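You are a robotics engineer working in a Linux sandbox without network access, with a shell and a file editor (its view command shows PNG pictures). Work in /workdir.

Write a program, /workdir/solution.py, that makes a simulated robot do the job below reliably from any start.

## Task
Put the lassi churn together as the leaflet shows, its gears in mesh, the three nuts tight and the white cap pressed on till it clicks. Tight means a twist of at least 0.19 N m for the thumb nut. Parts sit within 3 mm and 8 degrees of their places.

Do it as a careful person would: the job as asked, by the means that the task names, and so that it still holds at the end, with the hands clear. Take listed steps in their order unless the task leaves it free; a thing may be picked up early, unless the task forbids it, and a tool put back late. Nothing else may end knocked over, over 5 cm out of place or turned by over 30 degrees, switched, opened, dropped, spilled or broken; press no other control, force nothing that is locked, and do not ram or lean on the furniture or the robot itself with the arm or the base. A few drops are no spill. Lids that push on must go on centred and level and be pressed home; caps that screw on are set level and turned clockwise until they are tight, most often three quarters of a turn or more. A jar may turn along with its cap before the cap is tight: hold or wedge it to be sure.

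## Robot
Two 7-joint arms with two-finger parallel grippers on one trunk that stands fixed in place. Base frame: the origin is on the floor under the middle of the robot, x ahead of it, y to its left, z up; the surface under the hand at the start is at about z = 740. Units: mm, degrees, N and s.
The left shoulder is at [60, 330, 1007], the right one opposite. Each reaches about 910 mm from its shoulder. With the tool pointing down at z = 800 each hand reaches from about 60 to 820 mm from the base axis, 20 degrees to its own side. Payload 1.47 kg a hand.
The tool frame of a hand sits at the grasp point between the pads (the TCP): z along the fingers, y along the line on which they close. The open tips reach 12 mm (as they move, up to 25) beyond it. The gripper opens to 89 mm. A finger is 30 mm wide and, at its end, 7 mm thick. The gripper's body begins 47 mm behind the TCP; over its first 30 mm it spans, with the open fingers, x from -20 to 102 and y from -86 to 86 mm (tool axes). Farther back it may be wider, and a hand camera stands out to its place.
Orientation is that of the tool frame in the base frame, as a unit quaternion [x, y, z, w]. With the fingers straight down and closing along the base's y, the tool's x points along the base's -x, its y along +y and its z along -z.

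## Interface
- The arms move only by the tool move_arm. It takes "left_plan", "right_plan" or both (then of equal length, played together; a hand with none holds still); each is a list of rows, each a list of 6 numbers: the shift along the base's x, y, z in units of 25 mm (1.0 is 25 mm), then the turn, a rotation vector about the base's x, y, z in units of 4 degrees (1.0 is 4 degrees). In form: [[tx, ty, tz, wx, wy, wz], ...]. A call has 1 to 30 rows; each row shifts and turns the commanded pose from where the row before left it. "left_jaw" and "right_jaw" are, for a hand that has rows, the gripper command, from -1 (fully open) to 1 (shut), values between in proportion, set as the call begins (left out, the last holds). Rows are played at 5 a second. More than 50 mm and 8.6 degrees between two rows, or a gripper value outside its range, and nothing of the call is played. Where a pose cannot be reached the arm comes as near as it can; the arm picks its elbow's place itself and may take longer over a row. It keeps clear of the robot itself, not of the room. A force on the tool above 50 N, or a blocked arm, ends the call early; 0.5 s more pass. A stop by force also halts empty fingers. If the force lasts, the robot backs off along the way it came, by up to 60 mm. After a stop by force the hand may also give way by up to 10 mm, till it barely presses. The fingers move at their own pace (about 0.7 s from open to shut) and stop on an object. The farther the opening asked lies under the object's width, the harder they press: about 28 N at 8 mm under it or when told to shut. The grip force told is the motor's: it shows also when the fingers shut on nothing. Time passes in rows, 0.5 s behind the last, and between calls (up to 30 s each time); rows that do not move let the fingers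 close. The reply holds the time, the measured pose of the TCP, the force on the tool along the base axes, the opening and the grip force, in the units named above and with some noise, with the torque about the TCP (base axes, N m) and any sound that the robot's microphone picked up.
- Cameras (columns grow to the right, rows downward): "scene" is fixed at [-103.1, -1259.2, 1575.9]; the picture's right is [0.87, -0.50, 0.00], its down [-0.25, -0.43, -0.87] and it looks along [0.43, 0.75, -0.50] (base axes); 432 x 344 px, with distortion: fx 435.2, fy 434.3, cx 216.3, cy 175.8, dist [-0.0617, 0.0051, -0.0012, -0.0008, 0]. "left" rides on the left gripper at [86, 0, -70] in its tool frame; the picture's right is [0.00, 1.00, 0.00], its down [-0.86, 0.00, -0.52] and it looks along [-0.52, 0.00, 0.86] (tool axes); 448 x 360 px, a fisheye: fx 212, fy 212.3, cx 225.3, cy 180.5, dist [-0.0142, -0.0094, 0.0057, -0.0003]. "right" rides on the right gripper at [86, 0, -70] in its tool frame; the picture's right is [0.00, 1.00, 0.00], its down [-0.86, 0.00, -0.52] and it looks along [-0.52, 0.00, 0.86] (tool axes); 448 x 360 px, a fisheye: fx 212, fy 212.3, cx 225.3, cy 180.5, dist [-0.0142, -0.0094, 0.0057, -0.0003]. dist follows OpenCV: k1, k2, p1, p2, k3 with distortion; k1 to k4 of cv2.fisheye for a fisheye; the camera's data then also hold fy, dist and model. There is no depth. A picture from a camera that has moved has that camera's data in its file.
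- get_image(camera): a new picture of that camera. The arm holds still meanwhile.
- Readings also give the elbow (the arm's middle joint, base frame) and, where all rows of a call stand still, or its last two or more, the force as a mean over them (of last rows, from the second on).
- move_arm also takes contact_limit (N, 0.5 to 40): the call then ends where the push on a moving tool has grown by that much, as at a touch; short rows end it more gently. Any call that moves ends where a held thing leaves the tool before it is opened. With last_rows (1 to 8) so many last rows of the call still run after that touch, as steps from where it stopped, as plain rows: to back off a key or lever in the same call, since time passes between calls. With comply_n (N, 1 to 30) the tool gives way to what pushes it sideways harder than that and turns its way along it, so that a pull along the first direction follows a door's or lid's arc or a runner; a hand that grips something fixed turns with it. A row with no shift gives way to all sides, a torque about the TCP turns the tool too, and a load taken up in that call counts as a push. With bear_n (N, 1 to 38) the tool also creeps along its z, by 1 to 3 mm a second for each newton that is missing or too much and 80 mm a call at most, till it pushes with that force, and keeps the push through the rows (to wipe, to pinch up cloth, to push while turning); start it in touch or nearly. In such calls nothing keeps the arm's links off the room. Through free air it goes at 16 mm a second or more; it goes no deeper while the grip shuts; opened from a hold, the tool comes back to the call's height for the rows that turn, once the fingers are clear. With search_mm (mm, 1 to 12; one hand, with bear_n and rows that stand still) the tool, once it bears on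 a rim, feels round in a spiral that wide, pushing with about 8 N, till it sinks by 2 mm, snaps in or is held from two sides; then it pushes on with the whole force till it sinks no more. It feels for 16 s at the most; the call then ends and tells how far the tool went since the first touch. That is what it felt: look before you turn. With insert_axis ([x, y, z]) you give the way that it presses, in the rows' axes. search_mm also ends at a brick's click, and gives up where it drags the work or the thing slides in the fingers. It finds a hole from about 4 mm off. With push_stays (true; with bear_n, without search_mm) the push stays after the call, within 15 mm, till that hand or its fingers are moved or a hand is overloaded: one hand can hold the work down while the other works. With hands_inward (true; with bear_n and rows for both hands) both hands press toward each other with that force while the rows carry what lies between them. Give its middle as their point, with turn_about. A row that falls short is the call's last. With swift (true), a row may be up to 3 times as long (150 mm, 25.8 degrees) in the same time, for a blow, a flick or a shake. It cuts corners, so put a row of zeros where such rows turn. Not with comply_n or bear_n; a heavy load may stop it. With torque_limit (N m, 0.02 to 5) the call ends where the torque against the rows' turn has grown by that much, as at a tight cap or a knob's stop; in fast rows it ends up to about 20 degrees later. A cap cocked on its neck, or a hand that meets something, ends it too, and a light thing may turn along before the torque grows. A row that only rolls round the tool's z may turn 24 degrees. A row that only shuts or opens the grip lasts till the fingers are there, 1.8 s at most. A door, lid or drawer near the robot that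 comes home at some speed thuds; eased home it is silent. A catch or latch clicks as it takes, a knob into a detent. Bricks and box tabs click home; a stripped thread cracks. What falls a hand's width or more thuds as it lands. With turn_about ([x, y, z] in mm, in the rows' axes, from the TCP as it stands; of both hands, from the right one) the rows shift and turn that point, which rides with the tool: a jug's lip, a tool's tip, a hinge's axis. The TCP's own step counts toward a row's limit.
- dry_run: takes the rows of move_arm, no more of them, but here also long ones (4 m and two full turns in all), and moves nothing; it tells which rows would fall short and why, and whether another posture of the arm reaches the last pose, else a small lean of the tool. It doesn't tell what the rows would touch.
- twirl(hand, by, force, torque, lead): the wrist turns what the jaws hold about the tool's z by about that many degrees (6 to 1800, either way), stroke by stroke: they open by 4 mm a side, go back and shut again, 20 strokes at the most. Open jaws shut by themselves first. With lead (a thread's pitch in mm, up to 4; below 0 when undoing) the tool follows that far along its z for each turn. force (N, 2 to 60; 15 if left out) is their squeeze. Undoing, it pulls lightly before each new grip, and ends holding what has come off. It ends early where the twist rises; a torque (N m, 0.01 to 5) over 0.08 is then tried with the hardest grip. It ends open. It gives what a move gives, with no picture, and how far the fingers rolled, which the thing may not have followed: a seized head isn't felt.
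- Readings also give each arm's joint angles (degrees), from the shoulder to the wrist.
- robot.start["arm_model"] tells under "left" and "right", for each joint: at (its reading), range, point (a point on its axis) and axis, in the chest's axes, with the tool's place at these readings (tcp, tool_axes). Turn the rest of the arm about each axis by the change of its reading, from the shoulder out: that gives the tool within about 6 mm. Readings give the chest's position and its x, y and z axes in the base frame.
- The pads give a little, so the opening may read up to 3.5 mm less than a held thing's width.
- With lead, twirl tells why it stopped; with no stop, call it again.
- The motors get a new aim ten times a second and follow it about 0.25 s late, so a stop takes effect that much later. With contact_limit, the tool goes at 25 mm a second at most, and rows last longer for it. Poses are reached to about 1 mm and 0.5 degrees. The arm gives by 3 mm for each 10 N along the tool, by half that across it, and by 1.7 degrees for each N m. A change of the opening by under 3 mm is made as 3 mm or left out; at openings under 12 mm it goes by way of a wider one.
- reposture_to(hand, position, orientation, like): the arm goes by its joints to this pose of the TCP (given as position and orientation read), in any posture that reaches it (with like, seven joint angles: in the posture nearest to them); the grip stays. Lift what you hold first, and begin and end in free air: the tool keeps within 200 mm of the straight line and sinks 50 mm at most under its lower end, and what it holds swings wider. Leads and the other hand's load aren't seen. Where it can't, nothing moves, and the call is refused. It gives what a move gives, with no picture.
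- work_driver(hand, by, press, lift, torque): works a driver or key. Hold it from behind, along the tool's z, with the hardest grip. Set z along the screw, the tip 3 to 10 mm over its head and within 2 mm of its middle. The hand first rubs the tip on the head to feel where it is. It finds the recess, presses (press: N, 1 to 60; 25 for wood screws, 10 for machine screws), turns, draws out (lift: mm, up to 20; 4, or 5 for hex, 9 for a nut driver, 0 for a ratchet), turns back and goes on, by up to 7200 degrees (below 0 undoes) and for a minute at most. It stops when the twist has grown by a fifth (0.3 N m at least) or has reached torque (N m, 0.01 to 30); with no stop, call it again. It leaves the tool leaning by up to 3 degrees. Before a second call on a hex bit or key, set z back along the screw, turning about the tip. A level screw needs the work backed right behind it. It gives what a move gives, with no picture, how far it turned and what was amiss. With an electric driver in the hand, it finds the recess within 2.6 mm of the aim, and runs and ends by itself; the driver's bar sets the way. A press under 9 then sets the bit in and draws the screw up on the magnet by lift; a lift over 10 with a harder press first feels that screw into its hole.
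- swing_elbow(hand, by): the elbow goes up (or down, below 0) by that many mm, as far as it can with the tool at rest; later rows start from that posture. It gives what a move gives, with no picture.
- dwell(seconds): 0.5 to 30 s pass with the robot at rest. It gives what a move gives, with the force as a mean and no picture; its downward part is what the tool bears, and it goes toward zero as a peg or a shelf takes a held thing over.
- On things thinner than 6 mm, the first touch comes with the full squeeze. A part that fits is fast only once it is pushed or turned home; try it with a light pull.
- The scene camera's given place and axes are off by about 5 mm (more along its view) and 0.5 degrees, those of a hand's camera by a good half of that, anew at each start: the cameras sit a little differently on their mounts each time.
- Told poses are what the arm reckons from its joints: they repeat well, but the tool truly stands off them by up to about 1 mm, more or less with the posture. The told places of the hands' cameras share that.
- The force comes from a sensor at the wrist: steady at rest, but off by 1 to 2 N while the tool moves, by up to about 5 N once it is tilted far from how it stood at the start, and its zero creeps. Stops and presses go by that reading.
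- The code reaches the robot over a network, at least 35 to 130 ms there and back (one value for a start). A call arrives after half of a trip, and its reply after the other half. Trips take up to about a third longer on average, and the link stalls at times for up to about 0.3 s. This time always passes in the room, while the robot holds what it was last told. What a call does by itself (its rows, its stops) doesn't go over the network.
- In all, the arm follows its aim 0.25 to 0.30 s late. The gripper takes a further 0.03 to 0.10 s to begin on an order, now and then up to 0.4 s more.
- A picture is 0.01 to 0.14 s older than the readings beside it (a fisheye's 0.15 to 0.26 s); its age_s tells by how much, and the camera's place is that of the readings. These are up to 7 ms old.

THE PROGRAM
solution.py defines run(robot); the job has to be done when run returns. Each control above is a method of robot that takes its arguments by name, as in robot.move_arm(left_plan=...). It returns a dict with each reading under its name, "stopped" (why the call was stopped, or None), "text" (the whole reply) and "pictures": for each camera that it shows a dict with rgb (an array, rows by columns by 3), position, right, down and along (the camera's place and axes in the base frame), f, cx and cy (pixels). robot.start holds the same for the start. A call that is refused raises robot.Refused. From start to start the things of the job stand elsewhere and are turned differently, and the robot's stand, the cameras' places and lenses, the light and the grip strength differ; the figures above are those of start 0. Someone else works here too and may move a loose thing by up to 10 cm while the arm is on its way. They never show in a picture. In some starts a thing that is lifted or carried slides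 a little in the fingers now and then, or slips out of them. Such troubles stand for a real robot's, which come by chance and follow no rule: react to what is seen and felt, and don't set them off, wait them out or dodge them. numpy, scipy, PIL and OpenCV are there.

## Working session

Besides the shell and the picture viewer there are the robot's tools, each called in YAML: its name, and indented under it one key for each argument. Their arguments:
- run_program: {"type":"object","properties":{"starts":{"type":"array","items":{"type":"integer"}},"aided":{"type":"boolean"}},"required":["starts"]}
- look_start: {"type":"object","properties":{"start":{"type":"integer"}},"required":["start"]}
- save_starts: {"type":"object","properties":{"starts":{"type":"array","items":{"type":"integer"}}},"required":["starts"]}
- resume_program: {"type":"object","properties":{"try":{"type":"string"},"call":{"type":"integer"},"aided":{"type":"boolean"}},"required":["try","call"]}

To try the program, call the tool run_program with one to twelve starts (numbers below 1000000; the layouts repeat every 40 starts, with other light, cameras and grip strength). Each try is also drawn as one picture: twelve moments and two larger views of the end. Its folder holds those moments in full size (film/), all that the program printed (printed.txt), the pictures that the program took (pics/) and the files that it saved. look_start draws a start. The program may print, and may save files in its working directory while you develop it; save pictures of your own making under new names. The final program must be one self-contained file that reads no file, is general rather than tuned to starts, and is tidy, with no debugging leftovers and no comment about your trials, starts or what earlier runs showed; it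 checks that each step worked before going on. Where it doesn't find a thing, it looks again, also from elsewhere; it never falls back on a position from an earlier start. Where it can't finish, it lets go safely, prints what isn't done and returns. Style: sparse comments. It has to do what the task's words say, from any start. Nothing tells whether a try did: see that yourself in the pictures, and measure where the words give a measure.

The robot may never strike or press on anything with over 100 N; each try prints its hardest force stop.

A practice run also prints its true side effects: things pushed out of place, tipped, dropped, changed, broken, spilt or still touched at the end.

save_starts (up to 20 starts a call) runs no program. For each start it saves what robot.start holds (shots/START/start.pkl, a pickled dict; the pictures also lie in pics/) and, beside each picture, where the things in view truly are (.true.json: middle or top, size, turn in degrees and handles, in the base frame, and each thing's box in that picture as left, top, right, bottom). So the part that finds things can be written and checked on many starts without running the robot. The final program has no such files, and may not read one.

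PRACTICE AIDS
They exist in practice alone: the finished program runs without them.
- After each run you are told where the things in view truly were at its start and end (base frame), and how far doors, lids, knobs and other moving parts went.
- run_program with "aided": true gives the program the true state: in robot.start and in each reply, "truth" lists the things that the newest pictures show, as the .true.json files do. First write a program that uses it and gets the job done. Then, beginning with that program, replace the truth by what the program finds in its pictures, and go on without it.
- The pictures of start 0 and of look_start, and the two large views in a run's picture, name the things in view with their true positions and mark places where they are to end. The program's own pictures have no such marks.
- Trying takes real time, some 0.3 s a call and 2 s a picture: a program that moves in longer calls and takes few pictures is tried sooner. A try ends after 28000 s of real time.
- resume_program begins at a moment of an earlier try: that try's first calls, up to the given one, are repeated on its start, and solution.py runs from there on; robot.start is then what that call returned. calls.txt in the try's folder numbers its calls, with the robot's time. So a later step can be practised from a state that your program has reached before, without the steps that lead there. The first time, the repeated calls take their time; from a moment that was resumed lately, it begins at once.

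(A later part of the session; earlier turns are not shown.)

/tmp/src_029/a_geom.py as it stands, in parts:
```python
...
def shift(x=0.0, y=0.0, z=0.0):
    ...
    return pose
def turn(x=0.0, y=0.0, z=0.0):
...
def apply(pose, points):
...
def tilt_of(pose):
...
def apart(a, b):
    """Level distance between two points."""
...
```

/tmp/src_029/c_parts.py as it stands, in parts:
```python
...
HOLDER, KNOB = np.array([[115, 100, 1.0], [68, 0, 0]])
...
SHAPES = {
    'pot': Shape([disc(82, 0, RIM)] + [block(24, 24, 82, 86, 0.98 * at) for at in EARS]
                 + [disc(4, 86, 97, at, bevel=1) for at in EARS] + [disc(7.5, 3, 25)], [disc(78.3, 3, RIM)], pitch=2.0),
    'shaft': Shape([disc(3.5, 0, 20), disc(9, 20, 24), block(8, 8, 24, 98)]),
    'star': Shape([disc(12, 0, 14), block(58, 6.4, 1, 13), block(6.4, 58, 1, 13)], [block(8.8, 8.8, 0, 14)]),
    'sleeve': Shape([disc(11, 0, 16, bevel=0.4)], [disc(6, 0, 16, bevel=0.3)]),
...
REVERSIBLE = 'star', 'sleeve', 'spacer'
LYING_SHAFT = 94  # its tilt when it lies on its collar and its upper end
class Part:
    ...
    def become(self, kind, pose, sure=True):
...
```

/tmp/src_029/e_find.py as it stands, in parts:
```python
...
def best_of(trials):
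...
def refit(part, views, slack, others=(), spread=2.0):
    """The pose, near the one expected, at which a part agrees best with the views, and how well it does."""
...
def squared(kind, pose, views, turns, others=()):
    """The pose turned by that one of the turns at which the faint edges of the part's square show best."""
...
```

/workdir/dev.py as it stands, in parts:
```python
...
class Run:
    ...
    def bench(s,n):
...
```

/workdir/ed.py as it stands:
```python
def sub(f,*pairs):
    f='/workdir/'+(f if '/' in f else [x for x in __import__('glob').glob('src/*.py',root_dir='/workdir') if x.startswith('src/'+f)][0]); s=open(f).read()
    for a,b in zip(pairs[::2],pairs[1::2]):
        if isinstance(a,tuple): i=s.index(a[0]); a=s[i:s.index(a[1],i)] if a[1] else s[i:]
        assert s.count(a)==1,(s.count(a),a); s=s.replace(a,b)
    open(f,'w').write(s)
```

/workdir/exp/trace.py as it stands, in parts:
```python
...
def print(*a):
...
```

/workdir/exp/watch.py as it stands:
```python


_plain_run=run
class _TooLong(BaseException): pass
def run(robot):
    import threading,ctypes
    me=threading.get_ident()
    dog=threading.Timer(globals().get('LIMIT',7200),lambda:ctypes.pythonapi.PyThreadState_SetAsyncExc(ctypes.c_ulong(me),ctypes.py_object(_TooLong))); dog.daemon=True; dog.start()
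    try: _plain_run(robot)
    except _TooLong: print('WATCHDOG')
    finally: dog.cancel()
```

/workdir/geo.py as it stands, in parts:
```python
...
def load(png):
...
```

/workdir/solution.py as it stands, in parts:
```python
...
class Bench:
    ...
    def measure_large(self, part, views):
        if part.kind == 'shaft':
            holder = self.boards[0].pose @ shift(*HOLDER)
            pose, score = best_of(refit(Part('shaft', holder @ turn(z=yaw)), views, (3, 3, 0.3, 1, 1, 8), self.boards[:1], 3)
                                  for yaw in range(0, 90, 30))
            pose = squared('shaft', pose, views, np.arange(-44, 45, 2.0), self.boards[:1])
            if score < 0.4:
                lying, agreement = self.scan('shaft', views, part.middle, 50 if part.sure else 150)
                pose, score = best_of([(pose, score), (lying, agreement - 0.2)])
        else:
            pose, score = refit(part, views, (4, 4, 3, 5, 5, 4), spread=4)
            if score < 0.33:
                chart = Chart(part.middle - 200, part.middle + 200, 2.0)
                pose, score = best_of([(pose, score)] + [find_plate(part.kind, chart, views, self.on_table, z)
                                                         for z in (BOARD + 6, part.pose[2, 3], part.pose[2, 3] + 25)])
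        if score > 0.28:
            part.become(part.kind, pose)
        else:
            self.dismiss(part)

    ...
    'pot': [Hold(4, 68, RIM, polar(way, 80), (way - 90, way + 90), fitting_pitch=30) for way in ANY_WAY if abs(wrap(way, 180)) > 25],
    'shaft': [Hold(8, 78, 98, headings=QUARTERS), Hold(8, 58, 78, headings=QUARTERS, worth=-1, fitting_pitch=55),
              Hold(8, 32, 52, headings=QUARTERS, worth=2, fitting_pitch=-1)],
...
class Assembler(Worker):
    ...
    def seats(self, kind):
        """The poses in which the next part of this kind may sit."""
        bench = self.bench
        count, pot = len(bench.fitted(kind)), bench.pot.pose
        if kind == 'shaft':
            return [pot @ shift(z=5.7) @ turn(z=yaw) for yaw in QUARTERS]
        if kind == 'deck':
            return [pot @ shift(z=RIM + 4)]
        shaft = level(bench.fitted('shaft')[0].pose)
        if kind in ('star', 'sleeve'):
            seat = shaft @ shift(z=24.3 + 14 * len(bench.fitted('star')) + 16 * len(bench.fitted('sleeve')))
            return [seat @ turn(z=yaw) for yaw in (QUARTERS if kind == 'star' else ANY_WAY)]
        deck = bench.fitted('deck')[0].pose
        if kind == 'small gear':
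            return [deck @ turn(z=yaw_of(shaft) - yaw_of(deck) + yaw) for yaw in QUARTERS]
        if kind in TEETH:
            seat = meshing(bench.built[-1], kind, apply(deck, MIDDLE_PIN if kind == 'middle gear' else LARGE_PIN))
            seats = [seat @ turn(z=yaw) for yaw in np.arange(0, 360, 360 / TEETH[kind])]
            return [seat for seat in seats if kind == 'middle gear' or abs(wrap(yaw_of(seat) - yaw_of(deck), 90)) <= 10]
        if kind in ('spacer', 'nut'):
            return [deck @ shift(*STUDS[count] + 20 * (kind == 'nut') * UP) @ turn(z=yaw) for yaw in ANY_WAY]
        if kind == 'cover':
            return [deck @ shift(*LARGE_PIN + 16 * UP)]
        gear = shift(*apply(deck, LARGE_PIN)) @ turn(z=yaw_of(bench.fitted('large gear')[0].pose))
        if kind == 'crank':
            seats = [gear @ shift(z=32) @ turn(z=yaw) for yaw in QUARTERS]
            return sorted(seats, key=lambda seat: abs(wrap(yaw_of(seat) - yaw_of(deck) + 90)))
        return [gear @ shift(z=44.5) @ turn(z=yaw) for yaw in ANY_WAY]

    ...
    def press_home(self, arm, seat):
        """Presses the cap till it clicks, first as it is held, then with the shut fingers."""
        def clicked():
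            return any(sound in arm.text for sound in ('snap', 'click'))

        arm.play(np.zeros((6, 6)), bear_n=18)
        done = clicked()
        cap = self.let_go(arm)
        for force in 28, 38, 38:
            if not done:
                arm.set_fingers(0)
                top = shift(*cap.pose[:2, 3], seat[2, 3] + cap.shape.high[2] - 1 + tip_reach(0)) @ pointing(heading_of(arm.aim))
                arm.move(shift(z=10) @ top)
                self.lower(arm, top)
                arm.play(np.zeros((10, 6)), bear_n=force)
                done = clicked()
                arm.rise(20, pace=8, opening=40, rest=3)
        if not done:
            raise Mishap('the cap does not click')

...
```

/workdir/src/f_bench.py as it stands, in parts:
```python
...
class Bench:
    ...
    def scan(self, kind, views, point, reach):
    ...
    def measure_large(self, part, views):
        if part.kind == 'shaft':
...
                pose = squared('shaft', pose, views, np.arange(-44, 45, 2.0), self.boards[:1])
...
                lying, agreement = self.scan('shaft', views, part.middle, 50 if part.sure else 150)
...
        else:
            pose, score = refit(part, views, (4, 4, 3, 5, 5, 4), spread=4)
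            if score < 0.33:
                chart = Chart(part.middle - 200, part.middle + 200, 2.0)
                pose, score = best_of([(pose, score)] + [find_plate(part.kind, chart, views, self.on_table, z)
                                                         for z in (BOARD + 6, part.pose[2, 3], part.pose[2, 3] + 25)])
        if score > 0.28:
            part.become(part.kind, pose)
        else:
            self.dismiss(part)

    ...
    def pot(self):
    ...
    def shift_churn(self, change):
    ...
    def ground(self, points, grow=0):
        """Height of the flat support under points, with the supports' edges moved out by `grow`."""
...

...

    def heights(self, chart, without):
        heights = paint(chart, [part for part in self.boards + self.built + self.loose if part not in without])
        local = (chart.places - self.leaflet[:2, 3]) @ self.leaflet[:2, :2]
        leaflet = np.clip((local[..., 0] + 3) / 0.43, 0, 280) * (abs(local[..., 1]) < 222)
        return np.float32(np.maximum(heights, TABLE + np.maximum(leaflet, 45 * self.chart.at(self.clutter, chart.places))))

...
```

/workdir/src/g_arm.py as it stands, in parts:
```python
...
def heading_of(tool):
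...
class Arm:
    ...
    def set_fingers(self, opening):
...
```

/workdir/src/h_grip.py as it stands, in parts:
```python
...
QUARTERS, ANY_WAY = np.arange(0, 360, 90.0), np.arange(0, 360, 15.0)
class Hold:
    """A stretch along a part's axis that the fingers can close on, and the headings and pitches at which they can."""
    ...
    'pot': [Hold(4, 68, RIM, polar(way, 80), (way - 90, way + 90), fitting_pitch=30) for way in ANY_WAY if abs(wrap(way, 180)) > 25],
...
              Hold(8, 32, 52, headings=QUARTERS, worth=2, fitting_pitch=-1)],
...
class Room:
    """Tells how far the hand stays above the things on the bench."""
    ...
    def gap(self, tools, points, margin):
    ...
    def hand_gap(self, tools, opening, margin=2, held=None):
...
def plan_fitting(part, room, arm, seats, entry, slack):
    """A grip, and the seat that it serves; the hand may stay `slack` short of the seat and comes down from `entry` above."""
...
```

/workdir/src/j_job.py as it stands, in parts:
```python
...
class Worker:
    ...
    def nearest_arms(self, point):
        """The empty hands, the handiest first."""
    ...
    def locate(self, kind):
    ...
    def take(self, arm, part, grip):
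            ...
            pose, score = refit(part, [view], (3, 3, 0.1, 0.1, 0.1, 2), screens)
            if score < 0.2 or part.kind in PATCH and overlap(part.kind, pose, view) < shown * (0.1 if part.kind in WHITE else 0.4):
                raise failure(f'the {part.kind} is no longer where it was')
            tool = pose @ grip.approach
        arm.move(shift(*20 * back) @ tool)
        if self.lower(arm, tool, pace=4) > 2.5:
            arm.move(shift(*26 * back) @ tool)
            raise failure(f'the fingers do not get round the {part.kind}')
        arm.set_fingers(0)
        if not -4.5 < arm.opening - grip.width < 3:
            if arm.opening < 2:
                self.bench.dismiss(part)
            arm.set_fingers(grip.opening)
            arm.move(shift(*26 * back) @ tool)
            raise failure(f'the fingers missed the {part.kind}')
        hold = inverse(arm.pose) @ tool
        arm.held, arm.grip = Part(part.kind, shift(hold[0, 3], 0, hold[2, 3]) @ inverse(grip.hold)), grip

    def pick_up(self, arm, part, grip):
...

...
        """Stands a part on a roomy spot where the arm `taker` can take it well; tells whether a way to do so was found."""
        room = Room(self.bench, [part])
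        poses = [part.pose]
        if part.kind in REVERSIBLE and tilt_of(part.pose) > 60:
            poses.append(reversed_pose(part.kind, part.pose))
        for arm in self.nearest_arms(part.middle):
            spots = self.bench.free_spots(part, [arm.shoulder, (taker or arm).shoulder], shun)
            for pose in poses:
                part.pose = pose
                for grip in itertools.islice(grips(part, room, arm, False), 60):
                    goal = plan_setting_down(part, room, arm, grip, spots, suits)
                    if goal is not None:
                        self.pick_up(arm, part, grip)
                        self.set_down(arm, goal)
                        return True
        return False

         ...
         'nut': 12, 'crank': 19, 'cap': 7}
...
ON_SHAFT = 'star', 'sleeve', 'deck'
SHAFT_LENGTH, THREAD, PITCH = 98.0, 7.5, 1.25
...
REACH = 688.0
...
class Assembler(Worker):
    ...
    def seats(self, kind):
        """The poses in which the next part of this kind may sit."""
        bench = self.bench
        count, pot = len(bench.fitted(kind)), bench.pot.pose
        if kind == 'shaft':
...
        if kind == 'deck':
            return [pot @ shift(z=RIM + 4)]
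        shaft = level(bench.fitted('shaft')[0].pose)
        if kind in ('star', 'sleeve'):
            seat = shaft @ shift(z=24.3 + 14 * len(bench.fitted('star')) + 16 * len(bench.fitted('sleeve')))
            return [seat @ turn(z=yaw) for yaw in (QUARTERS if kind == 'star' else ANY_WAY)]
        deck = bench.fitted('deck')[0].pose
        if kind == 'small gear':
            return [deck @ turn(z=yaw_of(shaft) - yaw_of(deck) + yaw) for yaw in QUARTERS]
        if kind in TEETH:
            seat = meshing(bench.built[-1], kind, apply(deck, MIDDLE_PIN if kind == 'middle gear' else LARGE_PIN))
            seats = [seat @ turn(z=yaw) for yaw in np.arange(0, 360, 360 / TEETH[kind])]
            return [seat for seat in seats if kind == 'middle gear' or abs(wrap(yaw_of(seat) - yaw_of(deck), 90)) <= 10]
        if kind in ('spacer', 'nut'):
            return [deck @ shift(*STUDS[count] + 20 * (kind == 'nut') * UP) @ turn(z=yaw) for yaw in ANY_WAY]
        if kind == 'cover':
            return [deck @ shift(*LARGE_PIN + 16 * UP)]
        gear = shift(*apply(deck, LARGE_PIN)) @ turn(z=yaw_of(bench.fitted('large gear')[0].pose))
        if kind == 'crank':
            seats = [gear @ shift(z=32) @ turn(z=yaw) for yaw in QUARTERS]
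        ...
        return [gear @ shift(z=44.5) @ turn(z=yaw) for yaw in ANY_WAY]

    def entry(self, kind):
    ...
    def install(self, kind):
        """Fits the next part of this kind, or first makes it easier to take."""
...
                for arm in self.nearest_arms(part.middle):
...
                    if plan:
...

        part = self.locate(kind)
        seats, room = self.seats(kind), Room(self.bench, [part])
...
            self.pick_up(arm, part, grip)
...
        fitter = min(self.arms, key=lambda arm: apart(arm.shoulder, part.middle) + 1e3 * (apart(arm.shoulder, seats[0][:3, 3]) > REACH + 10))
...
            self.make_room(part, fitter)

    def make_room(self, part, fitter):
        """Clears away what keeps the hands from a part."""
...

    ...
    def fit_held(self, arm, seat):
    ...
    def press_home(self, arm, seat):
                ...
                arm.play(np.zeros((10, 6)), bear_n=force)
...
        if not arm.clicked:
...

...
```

```bash
cd /workdir && python - <<'E'
from ed import sub
sub('j_', """                arm.set_fingers(0)
                top = shift(""", """                arm.set_fingers(0)
                arm.aim = arm.pose  # a push leaves the robot's aim deeper than the tool
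                top = shift(""",
"arm.rise(20, pace=8, opening=40, rest=3)", "arm.rise(32, pace=8, opening=40, rest=3)",
("    def move_aside(self, part", "        room = Room(self.bench, [part])"), '''    def move_aside(self, part, taker=None, shun=None, suits=lambda goal: True):
        """Stands a part on a roomy spot where the arm `taker` can take it well; tells whether a way to do so was found."""
''',
("        part = self.locate(kind)\n", "    def make_room"), '''        def ways(part):
            for choice in [seats[:FAVOURED[kind]], seats] if kind in FAVOURED else [seats]:
                for arm in self.nearest_arms(part.middle):
                    plan = plan_fitting(part, room, arm, choice, self.entry(kind), 4 if kind in (*REVERSIBLE, 'shaft') else 0)
                    if plan:
                        yield arm, *plan

        part = self.locate(kind)
        seats, room = self.seats(kind), Room(self.bench, [part])
        for arm, grip, seat in ways(part):
            self.pick_up(arm, part, grip)
            return self.fit_held(arm, seat)
        fitter = min(self.arms, key=lambda arm: apart(arm.shoulder, part.middle) + 1e3 * (apart(arm.shoulder, seats[0][:3, 3]) > REACH + 10))
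        if not self.move_aside(part, fitter, suits=lambda goal: kind != 'shaft' or any(ways(self.bench.grounded(kind, goal)))):
            self.make_room(part, fitter)

''',
"return [pot @ shift(z=5.7) @ turn(z=yaw) for yaw in QUARTERS]", "return [pot @ shift(z=5.7) @ turn(z=yaw) for yaw in sorted(ANY_WAY, key=lambda yaw: yaw % 90)]",
"ON_SHAFT = ", "FAVOURED = {'shaft': 4, 'crank': 1}  # so many of the first seats are as the leaflet draws them\nON_SHAFT = ")
sub('h_', "'shaft': [Hold(8, 78, 98, headings=QUARTERS), Hold(8, 58, 78, headings=QUARTERS, worth=-1, fitting_pitch=55),",
 "'shaft': [Hold(8, 78, 98, headings=QUARTERS, fitting_pitch=55), Hold(8, 58, 78, headings=QUARTERS, worth=-1, fitting_pitch=55),")
sub('f_', ("            holder = self.boards[0].pose @ shift(*HOLDER)\n", "        else:\n            pose, score = refit(part, views, (4, 4, 3"), """            pose, score = self.boards[0].pose @ shift(*HOLDER), 0.0
            if apart(part.middle, pose[:3, 3]) < 30:
                pose, score = best_of([refit(Part('shaft', pose @ turn(z=yaw)), views, (3, 3, 0.3, 1, 1, 8), self.boards[:1], 3)
                                       for yaw in range(0, 90, 30)])
                pose = squared('shaft', pose, views, np.arange(-44, 45, 2.0), self.boards[:1])
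            if score < 0.45:
                lying, agreement = self.scan('shaft', views, part.middle, 50 if part.sure else 150)
                pose, score = best_of([(pose, score), (self.grounded('shaft', lying).pose, agreement - 0.2)])
""",
"    def heights(self, chart, without):", '''    def grounded(self, kind, pose):
        """The part in this pose, but resting on the ground if that takes no more than a slight shift."""
        hull = apply(pose, SHAPES[kind].hull)
        rise = (self.ground(hull) - hull[:, 2]).max()
        return Part(kind, shift(z=rise * (abs(rise) < 4.5)) @ pose)

    def heights(self, chart, without):''')
E
grep -n "LYING_SHAFT" src/*.py
cat > t_shaft.py <<'E'
from dev import *
class Rb: start=pickle.load(open('shots/25/start.pkl','rb')); Refused=ValueError
def h(p): return f"{p[:3,3].round()} h{heading_of(p):.0f} t{180-tilt_of(p):.0f}"
rng=np.random.default_rng(int(sys.argv[1]))
for st in [(154,127,128,130,131),(133,135,141,149,152)][int(sys.argv[1])]:
  R=Run(f'29:{st}')
  for k in range(3):
    J=Assembler(Rb()); n=[x['n'] for x in R.D['states'] if x['kind']=='shaft'][1]; J.bench=b=R.bench(n)
    part=[p for p in b.loose if p.kind=='shaft'][0]; o=part.middle
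    for _ in range(200):
        xy=o+(b.pot.middle-o)*rng.uniform(0,0.8)+rng.normal(0,40,3)
        pose=turn(z=rng.uniform(0,360))@turn(y=LYING_SHAFT); pose=shift(*(xy-apply(pose,part.shape.middle))[:2],0)@pose
        pose=shift(z=b.ground(xy)-apply(pose,part.shape.hull)[:,2].min())@pose
        room=Room(b,[part])
        if room.gap(pose,part.shape.cloud,1)>-1: break
    part.pose=pose; J.locate=lambda kind:part; out=[]
    def pick(arm,p,g): out.append(f'pick {arm.side} {p.kind} {h(p.pose@g.approach)} hold {h(g.hold)}'); arm.grip=g; J.cur=p
    def down(arm,goal): out.append(f'down {goal[:3,3].round()}'); J.cur.pose=b.grounded(J.cur.kind,goal).pose
    def fit_(arm,seat): out.append(f'FIT {h(seat@arm.grip.hold)} gap {Room(b,[part]).hand_gap(seat@arm.grip.hold,17,2):.0f}'); J.done=True
    def drag(step): out.append(f'drag {step}'); b.shift_churn(shift(*step))
    J.pick_up,J.set_down,J.fit_held,J.drag_pot,J.inspect,J.done=pick,down,fit_,drag,lambda p:p.become(p.kind,p.pose),False
    t=time.time()
    for _ in range(3):
        if not J.done:
            try: J.install('shaft')
            except Mishap as e: out.append(str(e)); break
    print(st,xy[:2].round(),'pot dist %.0f'%apart(xy,R.bench(n).pot.middle),'%.0fs'%(time.time()-t),' | '.join(out),flush=True)
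E
(timeout 500 python t_shaft.py 0 > /tmp/s0.txt 2>&1 & timeout 500 python t_shaft.py 1 > /tmp/s1.txt 2>&1; wait); cat /tmp/s0.txt /tmp/s1.txt | sed -E 's/ +/ /g' | cut -c1-330
```

```text
src/c_parts.py:51:LYING_SHAFT = 94  # its tilt when it lies on its collar and its upper end
src/e_find.py:228:        poses = [turn(z=yaw) @ turn(y=LYING_SHAFT) for yaw in range(0, 180, 6)]
154 [ 659. -174.] pot dist 182 1s pick left shaft [ 613. -197. 779.] h-154 t44 hold [-25. 0. 99.] h0 t50 | FIT [638. 31. 844.] h-103 t50 gap 24
154 [685. -83.] pot dist 103 17s drag [-70 30 0] | pick right shaft [683. -85. 770.] h50 t9 hold [-23. 0. 44.] h0 t85 | down [ 490. -182. 761.] | pick right shaft [ 548. -251. 780.] h-50 t39 hold [-25. 0. 89.] h0 t55 | FIT [557. 11. 834.] h77 t55 gap 9
154 [558. -86.] pot dist 118 0s pick right shaft [523. -80. 768.] h171 t54 hold [-23. 0. 83.] h0 t40 | FIT [627. -16. 828.] h77 t40 gap 17
127 [ 629. -126.] pot dist 167 7s pick right shaft [627. -90. 779.] h-88 t16 hold [-24. 0. 83.] h180 t110 | down [422. 148. 751.] | pick left shaft [351. 133. 769.] h-168 t49 hold [-23. 0. 71.] h0 t45 | FIT [558. 36. 817.] h-4 t45 gap 1
127 [664. -77.] pot dist 139 6s pick right shaft [663. -77. 780.] h-9 t14 hold [-22. 0. 46.] h0 t80 | down [422. 148. 751.] | pick left shaft [424. 74. 768.] h-89 t54 hold [-22. 0. 73.] h0 t40 | FIT [559. 36. 818.] h-4 t40 gap 7
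127 [ 691. -122.] pot dist 191 0s pick right shaft [ 691. -169. 778.] h-90 t54 hold [-23. 0. 94.] h0 t40 | FIT [557. 36. 840.] h-4 t40 gap 29
128 [ 553. -159.] pot dist 117 45s pick right spacer [ 562. -190. 778.] h90 t0 hold [-0. -0. 28.] h90 t0 | down [360. 70. 740.] | drag [-10 50 0] | pick right shaft [ 574. -156. 774.] h-173 t36 hold [-25. 0. 27.] h0 t130 | down [ 590. -302. 761.] | pick right shaft [ 546. -292. 780.] h-13 t9 hold [-23. 0. 44.] h180 t85 | down [ 
128 [ 619. -105.] pot dist 93 25s drag [-10 80 0] | pick right shaft [ 617. -107. 770.] h59 t9 hold [-23. 0. 44.] h0 t85 | down [ 590. -302. 761.] | pick right shaft [ 614. -263. 780.] h59 t9 hold [-23. 0. 44.] h0 t85 | down [374. 74. 751.] | pick left shaft [302. 76. 769.] h179 t49 hold [-23. 0. 71.] h0 t45 | FIT [517. 38. 817.
128 [ 580. -288.] pot dist 247 0s pick right shaft [ 592. -266. 778.] h61 t54 hold [-22. 0. 72.] h0 t40 | FIT [528. -42. 818.] h-2 t40 gap 5
130 [622. 58.] pot dist 127 3s pick left shaft [656. 86. 769.] h-140 t4 hold [-24. 0. 92.] h180 t90 | down [630. 294. 761.] | pick left shaft [593. 359. 777.] h120 t59 hold [-21. 0. 74.] h0 t35 | FIT [533. 120. 819.] h-180 t35 gap 13
130 [526. -63.] pot dist 184 11s pick right shaft [532. -70. 781.] h-52 t6 hold [-22. 0. 38.] h180 t100 | down [ 580. -120. 761.] | pick left shaft [608. -51. 776.] h68 t59 hold [-21. 0. 73.] h0 t35 | FIT [532. 120. 819.] h-180 t35 gap 12
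130 [614. 58.] pot dist 120 3s pick left shaft [615. 44. 771.] h94 t26 hold [-23. 0. 33.] h0 t120 | down [630. 294. 761.] | pick left shaft [600. 361. 778.] h114 t54 hold [-22. 0. 73.] h0 t40 | FIT [534. 120. 818.] h-180 t40 gap 7
131 [625. 28.] pot dist 105 6s pick left shaft [654. 63. 770.] h-151 t24 hold [-26. 0. 93.] h180 t70 | down [422. 204. 751.] | pick left shaft [351. 188. 769.] h-167 t49 hold [-23. 0. 71.] h0 t45 | FIT [517. 87. 817.] h6 t45 gap 1
131 [705. -2.] pot dist 189 6s pick right shaft [667. 11. 769.] h161 t4 hold [-24. 0. 88.] h0 t90 | down [422. 204. 751.] | pick left shaft [354. 178. 769.] h-159 t49 hold [-23. 0. 71.] h0 t45 | FIT [517. 87. 817.] h6 t45 gap 1
131 [651. 36.] pot dist 124 1s pick right shaft [661. 2. 768.] h-74 t54 hold [-23. 0. 83.] h0 t40 | FIT [517. 87. 828.] h6 t40 gap 17
133 [640. -97.] pot dist 184 4s pick right shaft [ 653. -101. 783.] h-19 t4 hold [-24. 0. 34.] h180 t90 | down [ 518. -300. 761.] | pick right shaft [ 441. -239. 779.] h141 t49 hold [-25. 0. 97.] h0 t45 | FIT [543. 34. 843.] h91 t45 gap 15
133 [ 590. -115.] pot dist 180 3s pick right shaft [583. -82. 781.] h103 t14 hold [-26. 0. 81.] h0 t80 | down [ 518. -300. 761.] | pick right shaft [ 575. -247. 781.] h43 t39 hold [-25. 0. 76.] h0 t55 | FIT [518. 58. 822.] h1 t55 gap -3
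133 [ 586. -121.] pot dist 184 3s pick right shaft [611. -83. 779.] h57 t4 hold [-24. 0. 92.] h0 t90 | down [ 518. -300. 761.] | pick right shaft [ 577. -255. 781.] h-143 t39 hold [-25. 0. 72.] h180 t55 | FIT [518. 58. 818.] h-179 t55 gap -3
135 [ 715. -152.] pot dist 192 3s pick right shaft [ 749. -169. 777.] h-26 t1 hold [-23. 0. 86.] h0 t95 | down [ 488. -204. 761.] | pick right shaft [ 493. -276. 779.] h-86 t49 hold [-23. 0. 71.] h0 t45 | FIT [584. 8. 817.] h-2 t45 gap 1
135 [ 736. -103.] pot dist 170 3s pick right shaft [ 731. -102. 772.] h-12 t4 hold [-24. 0. 42.] h0 t90 | down [ 488. -204. 761.] | pick right shaft [ 485. -276. 779.] h-92 t49 hold [-23. 0. 71.] h0 t45 | FIT [584. 8. 817.] h-2 t45 gap 1
135 [ 719. -206.] pot dist 241 0s pick right shaft [ 703. -223. 779.] h-134 t49 hold [-23. 0. 71.] h0 t45 | FIT [584. 8. 817.] h-2 t45 gap 1
141 [ 844. -138.] pot dist 309 0s pick right shaft [ 820. -135. 779.] h172 t49 hold [-23. 0. 71.] h0 t45 | FIT [591. 71. 817.] h-7 t45 gap 1
141 [746. 16.] pot dist 142 8s pick left shaft [766. 23. 770.] h-161 t16 hold [-24. 0. 68.] h180 t110 | down [584. 376. 761.] | pick left shaft [642. 325. 781.] h-41 t39 hold [-25. 0. 76.] h0 t55 | FIT [617. 94. 822.] h-97 t55 gap -3
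141 [714. 38.] pot dist 104 24s pick left crank [594. 218. 773.] h-69 t5 hold [68. 0. 39.] h-90 t0 | down [582. 362. 750.] | drag [ 0 90 0] | pick left shaft [715. 39. 770.] h50 t14 hold [-22. 0. 46.] h180 t80 | down [662. 568. 751.] | pick left shaft [617. 576. 770.] h-10 t9 hold [-23. 0. 44.] h180 t85 | down [662. 568. 751.] |
149 [664. 21.] pot dist 149 7s pick left shaft [667. 16. 782.] h-64 t4 hold [-24. 0. 42.] h180 t90 | down [732. 198. 751.] | pick left shaft [700. 263. 769.] h116 t49 hold [-23. 0. 71.] h0 t45 | FIT [561. 107. 817.] h86 t45 gap 1
149 [686. 48.] pot dist 148 14s pick left shaft [690. 46. 772.] h151 t4 hold [-24. 0. 42.] h0 t90 | down [732. 198. 751.] | pick left shaft [681. 256. 771.] h131 t39 hold [-25. 0. 76.] h0 t55 | FIT [561. 105. 822.] h86 t55 gap -3
149 [668. 2.] pot dist 166 10s pick left shaft [671. 0. 780.] h152 t9 hold [-23. 0. 44.] h0 t85 | down [732. 198. 751.] | pick left shaft [680. 255. 771.] h132 t39 hold [-25. 0. 76.] h0 t55 | FIT [561. 105. 822.] h86 t55 gap -3
152 [ 655. -218.] pot dist 222 0s pick right shaft [ 634. -207. 779.] h151 t49 hold [-23. 0. 71.] h0 t45 | FIT [575. -4. 817.] h1 t45 gap 1
152 [ 658. -111.] pot dist 124 18s drag [ 0 50 0] | pick right shaft [ 698. -106. 768.] h-173 t6 hold [-23. 0. 88.] h180 t100 | down [426. -56. 751.] | pick right shaft [353. -39. 767.] h167 t59 hold [-21. 0. 74.] h0 t35 | FIT [577. 46. 819.] h1 t35 gap 13
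152 [ 692. -133.] pot dist 160 5s pick right shaft [ 689. -130. 780.] h-42 t9 hold [-23. 0. 44.] h0 t85 | down [424. -54. 751.] | pick left shaft [354. -76. 770.] h18 t39 hold [-25. 0. 72.] h180 t55 | FIT [573. -4. 817.] h-179 t55 gap -3
```

```bash
cd /workdir && python - <<'E'
from ed import sub
sub('j_', "4 if kind in (*REVERSIBLE, 'shaft') else 0", "4 if kind in REVERSIBLE else -5 if kind == 'shaft' else 0")
sub('h_', "Hold(8, 58, 78, headings=QUARTERS, worth=-1, fitting_pitch=55)", "Hold(8, 62, 82, headings=QUARTERS, worth=-1, fitting_pitch=55)")
E
ls shots | tr '\n' ' '; python mkdrop.py 4 16:shaft@150,star1@45 19:shaft@30,sleeve@35 20:shaft@115,star2@45 22:star1@30,sleeve@120 23:shaft@300 27:sleeve@45 28:shaft@55 29:star2@25 30:shaft@140,sleeve@20 31:star1@110,star2@60 36:shaft@10 39:shaft@200,star1@200,sleeve@200 && ./build.sh && python lint.py; ./build.sh exp/trace.py exp/drop.py exp/watch.py; python -c "import solution"
```

```text
0 1 10 11 12 13 14 15 16 17 18 19 2 20 21 22 23 24 25 26 27 28 29 3 30 31 32 33 34 35 36 37 38 39 4 5 6 7 8 9 unused arg let_go self
unused arg measure_held self
unused arg prove_tight self
143 2313
```

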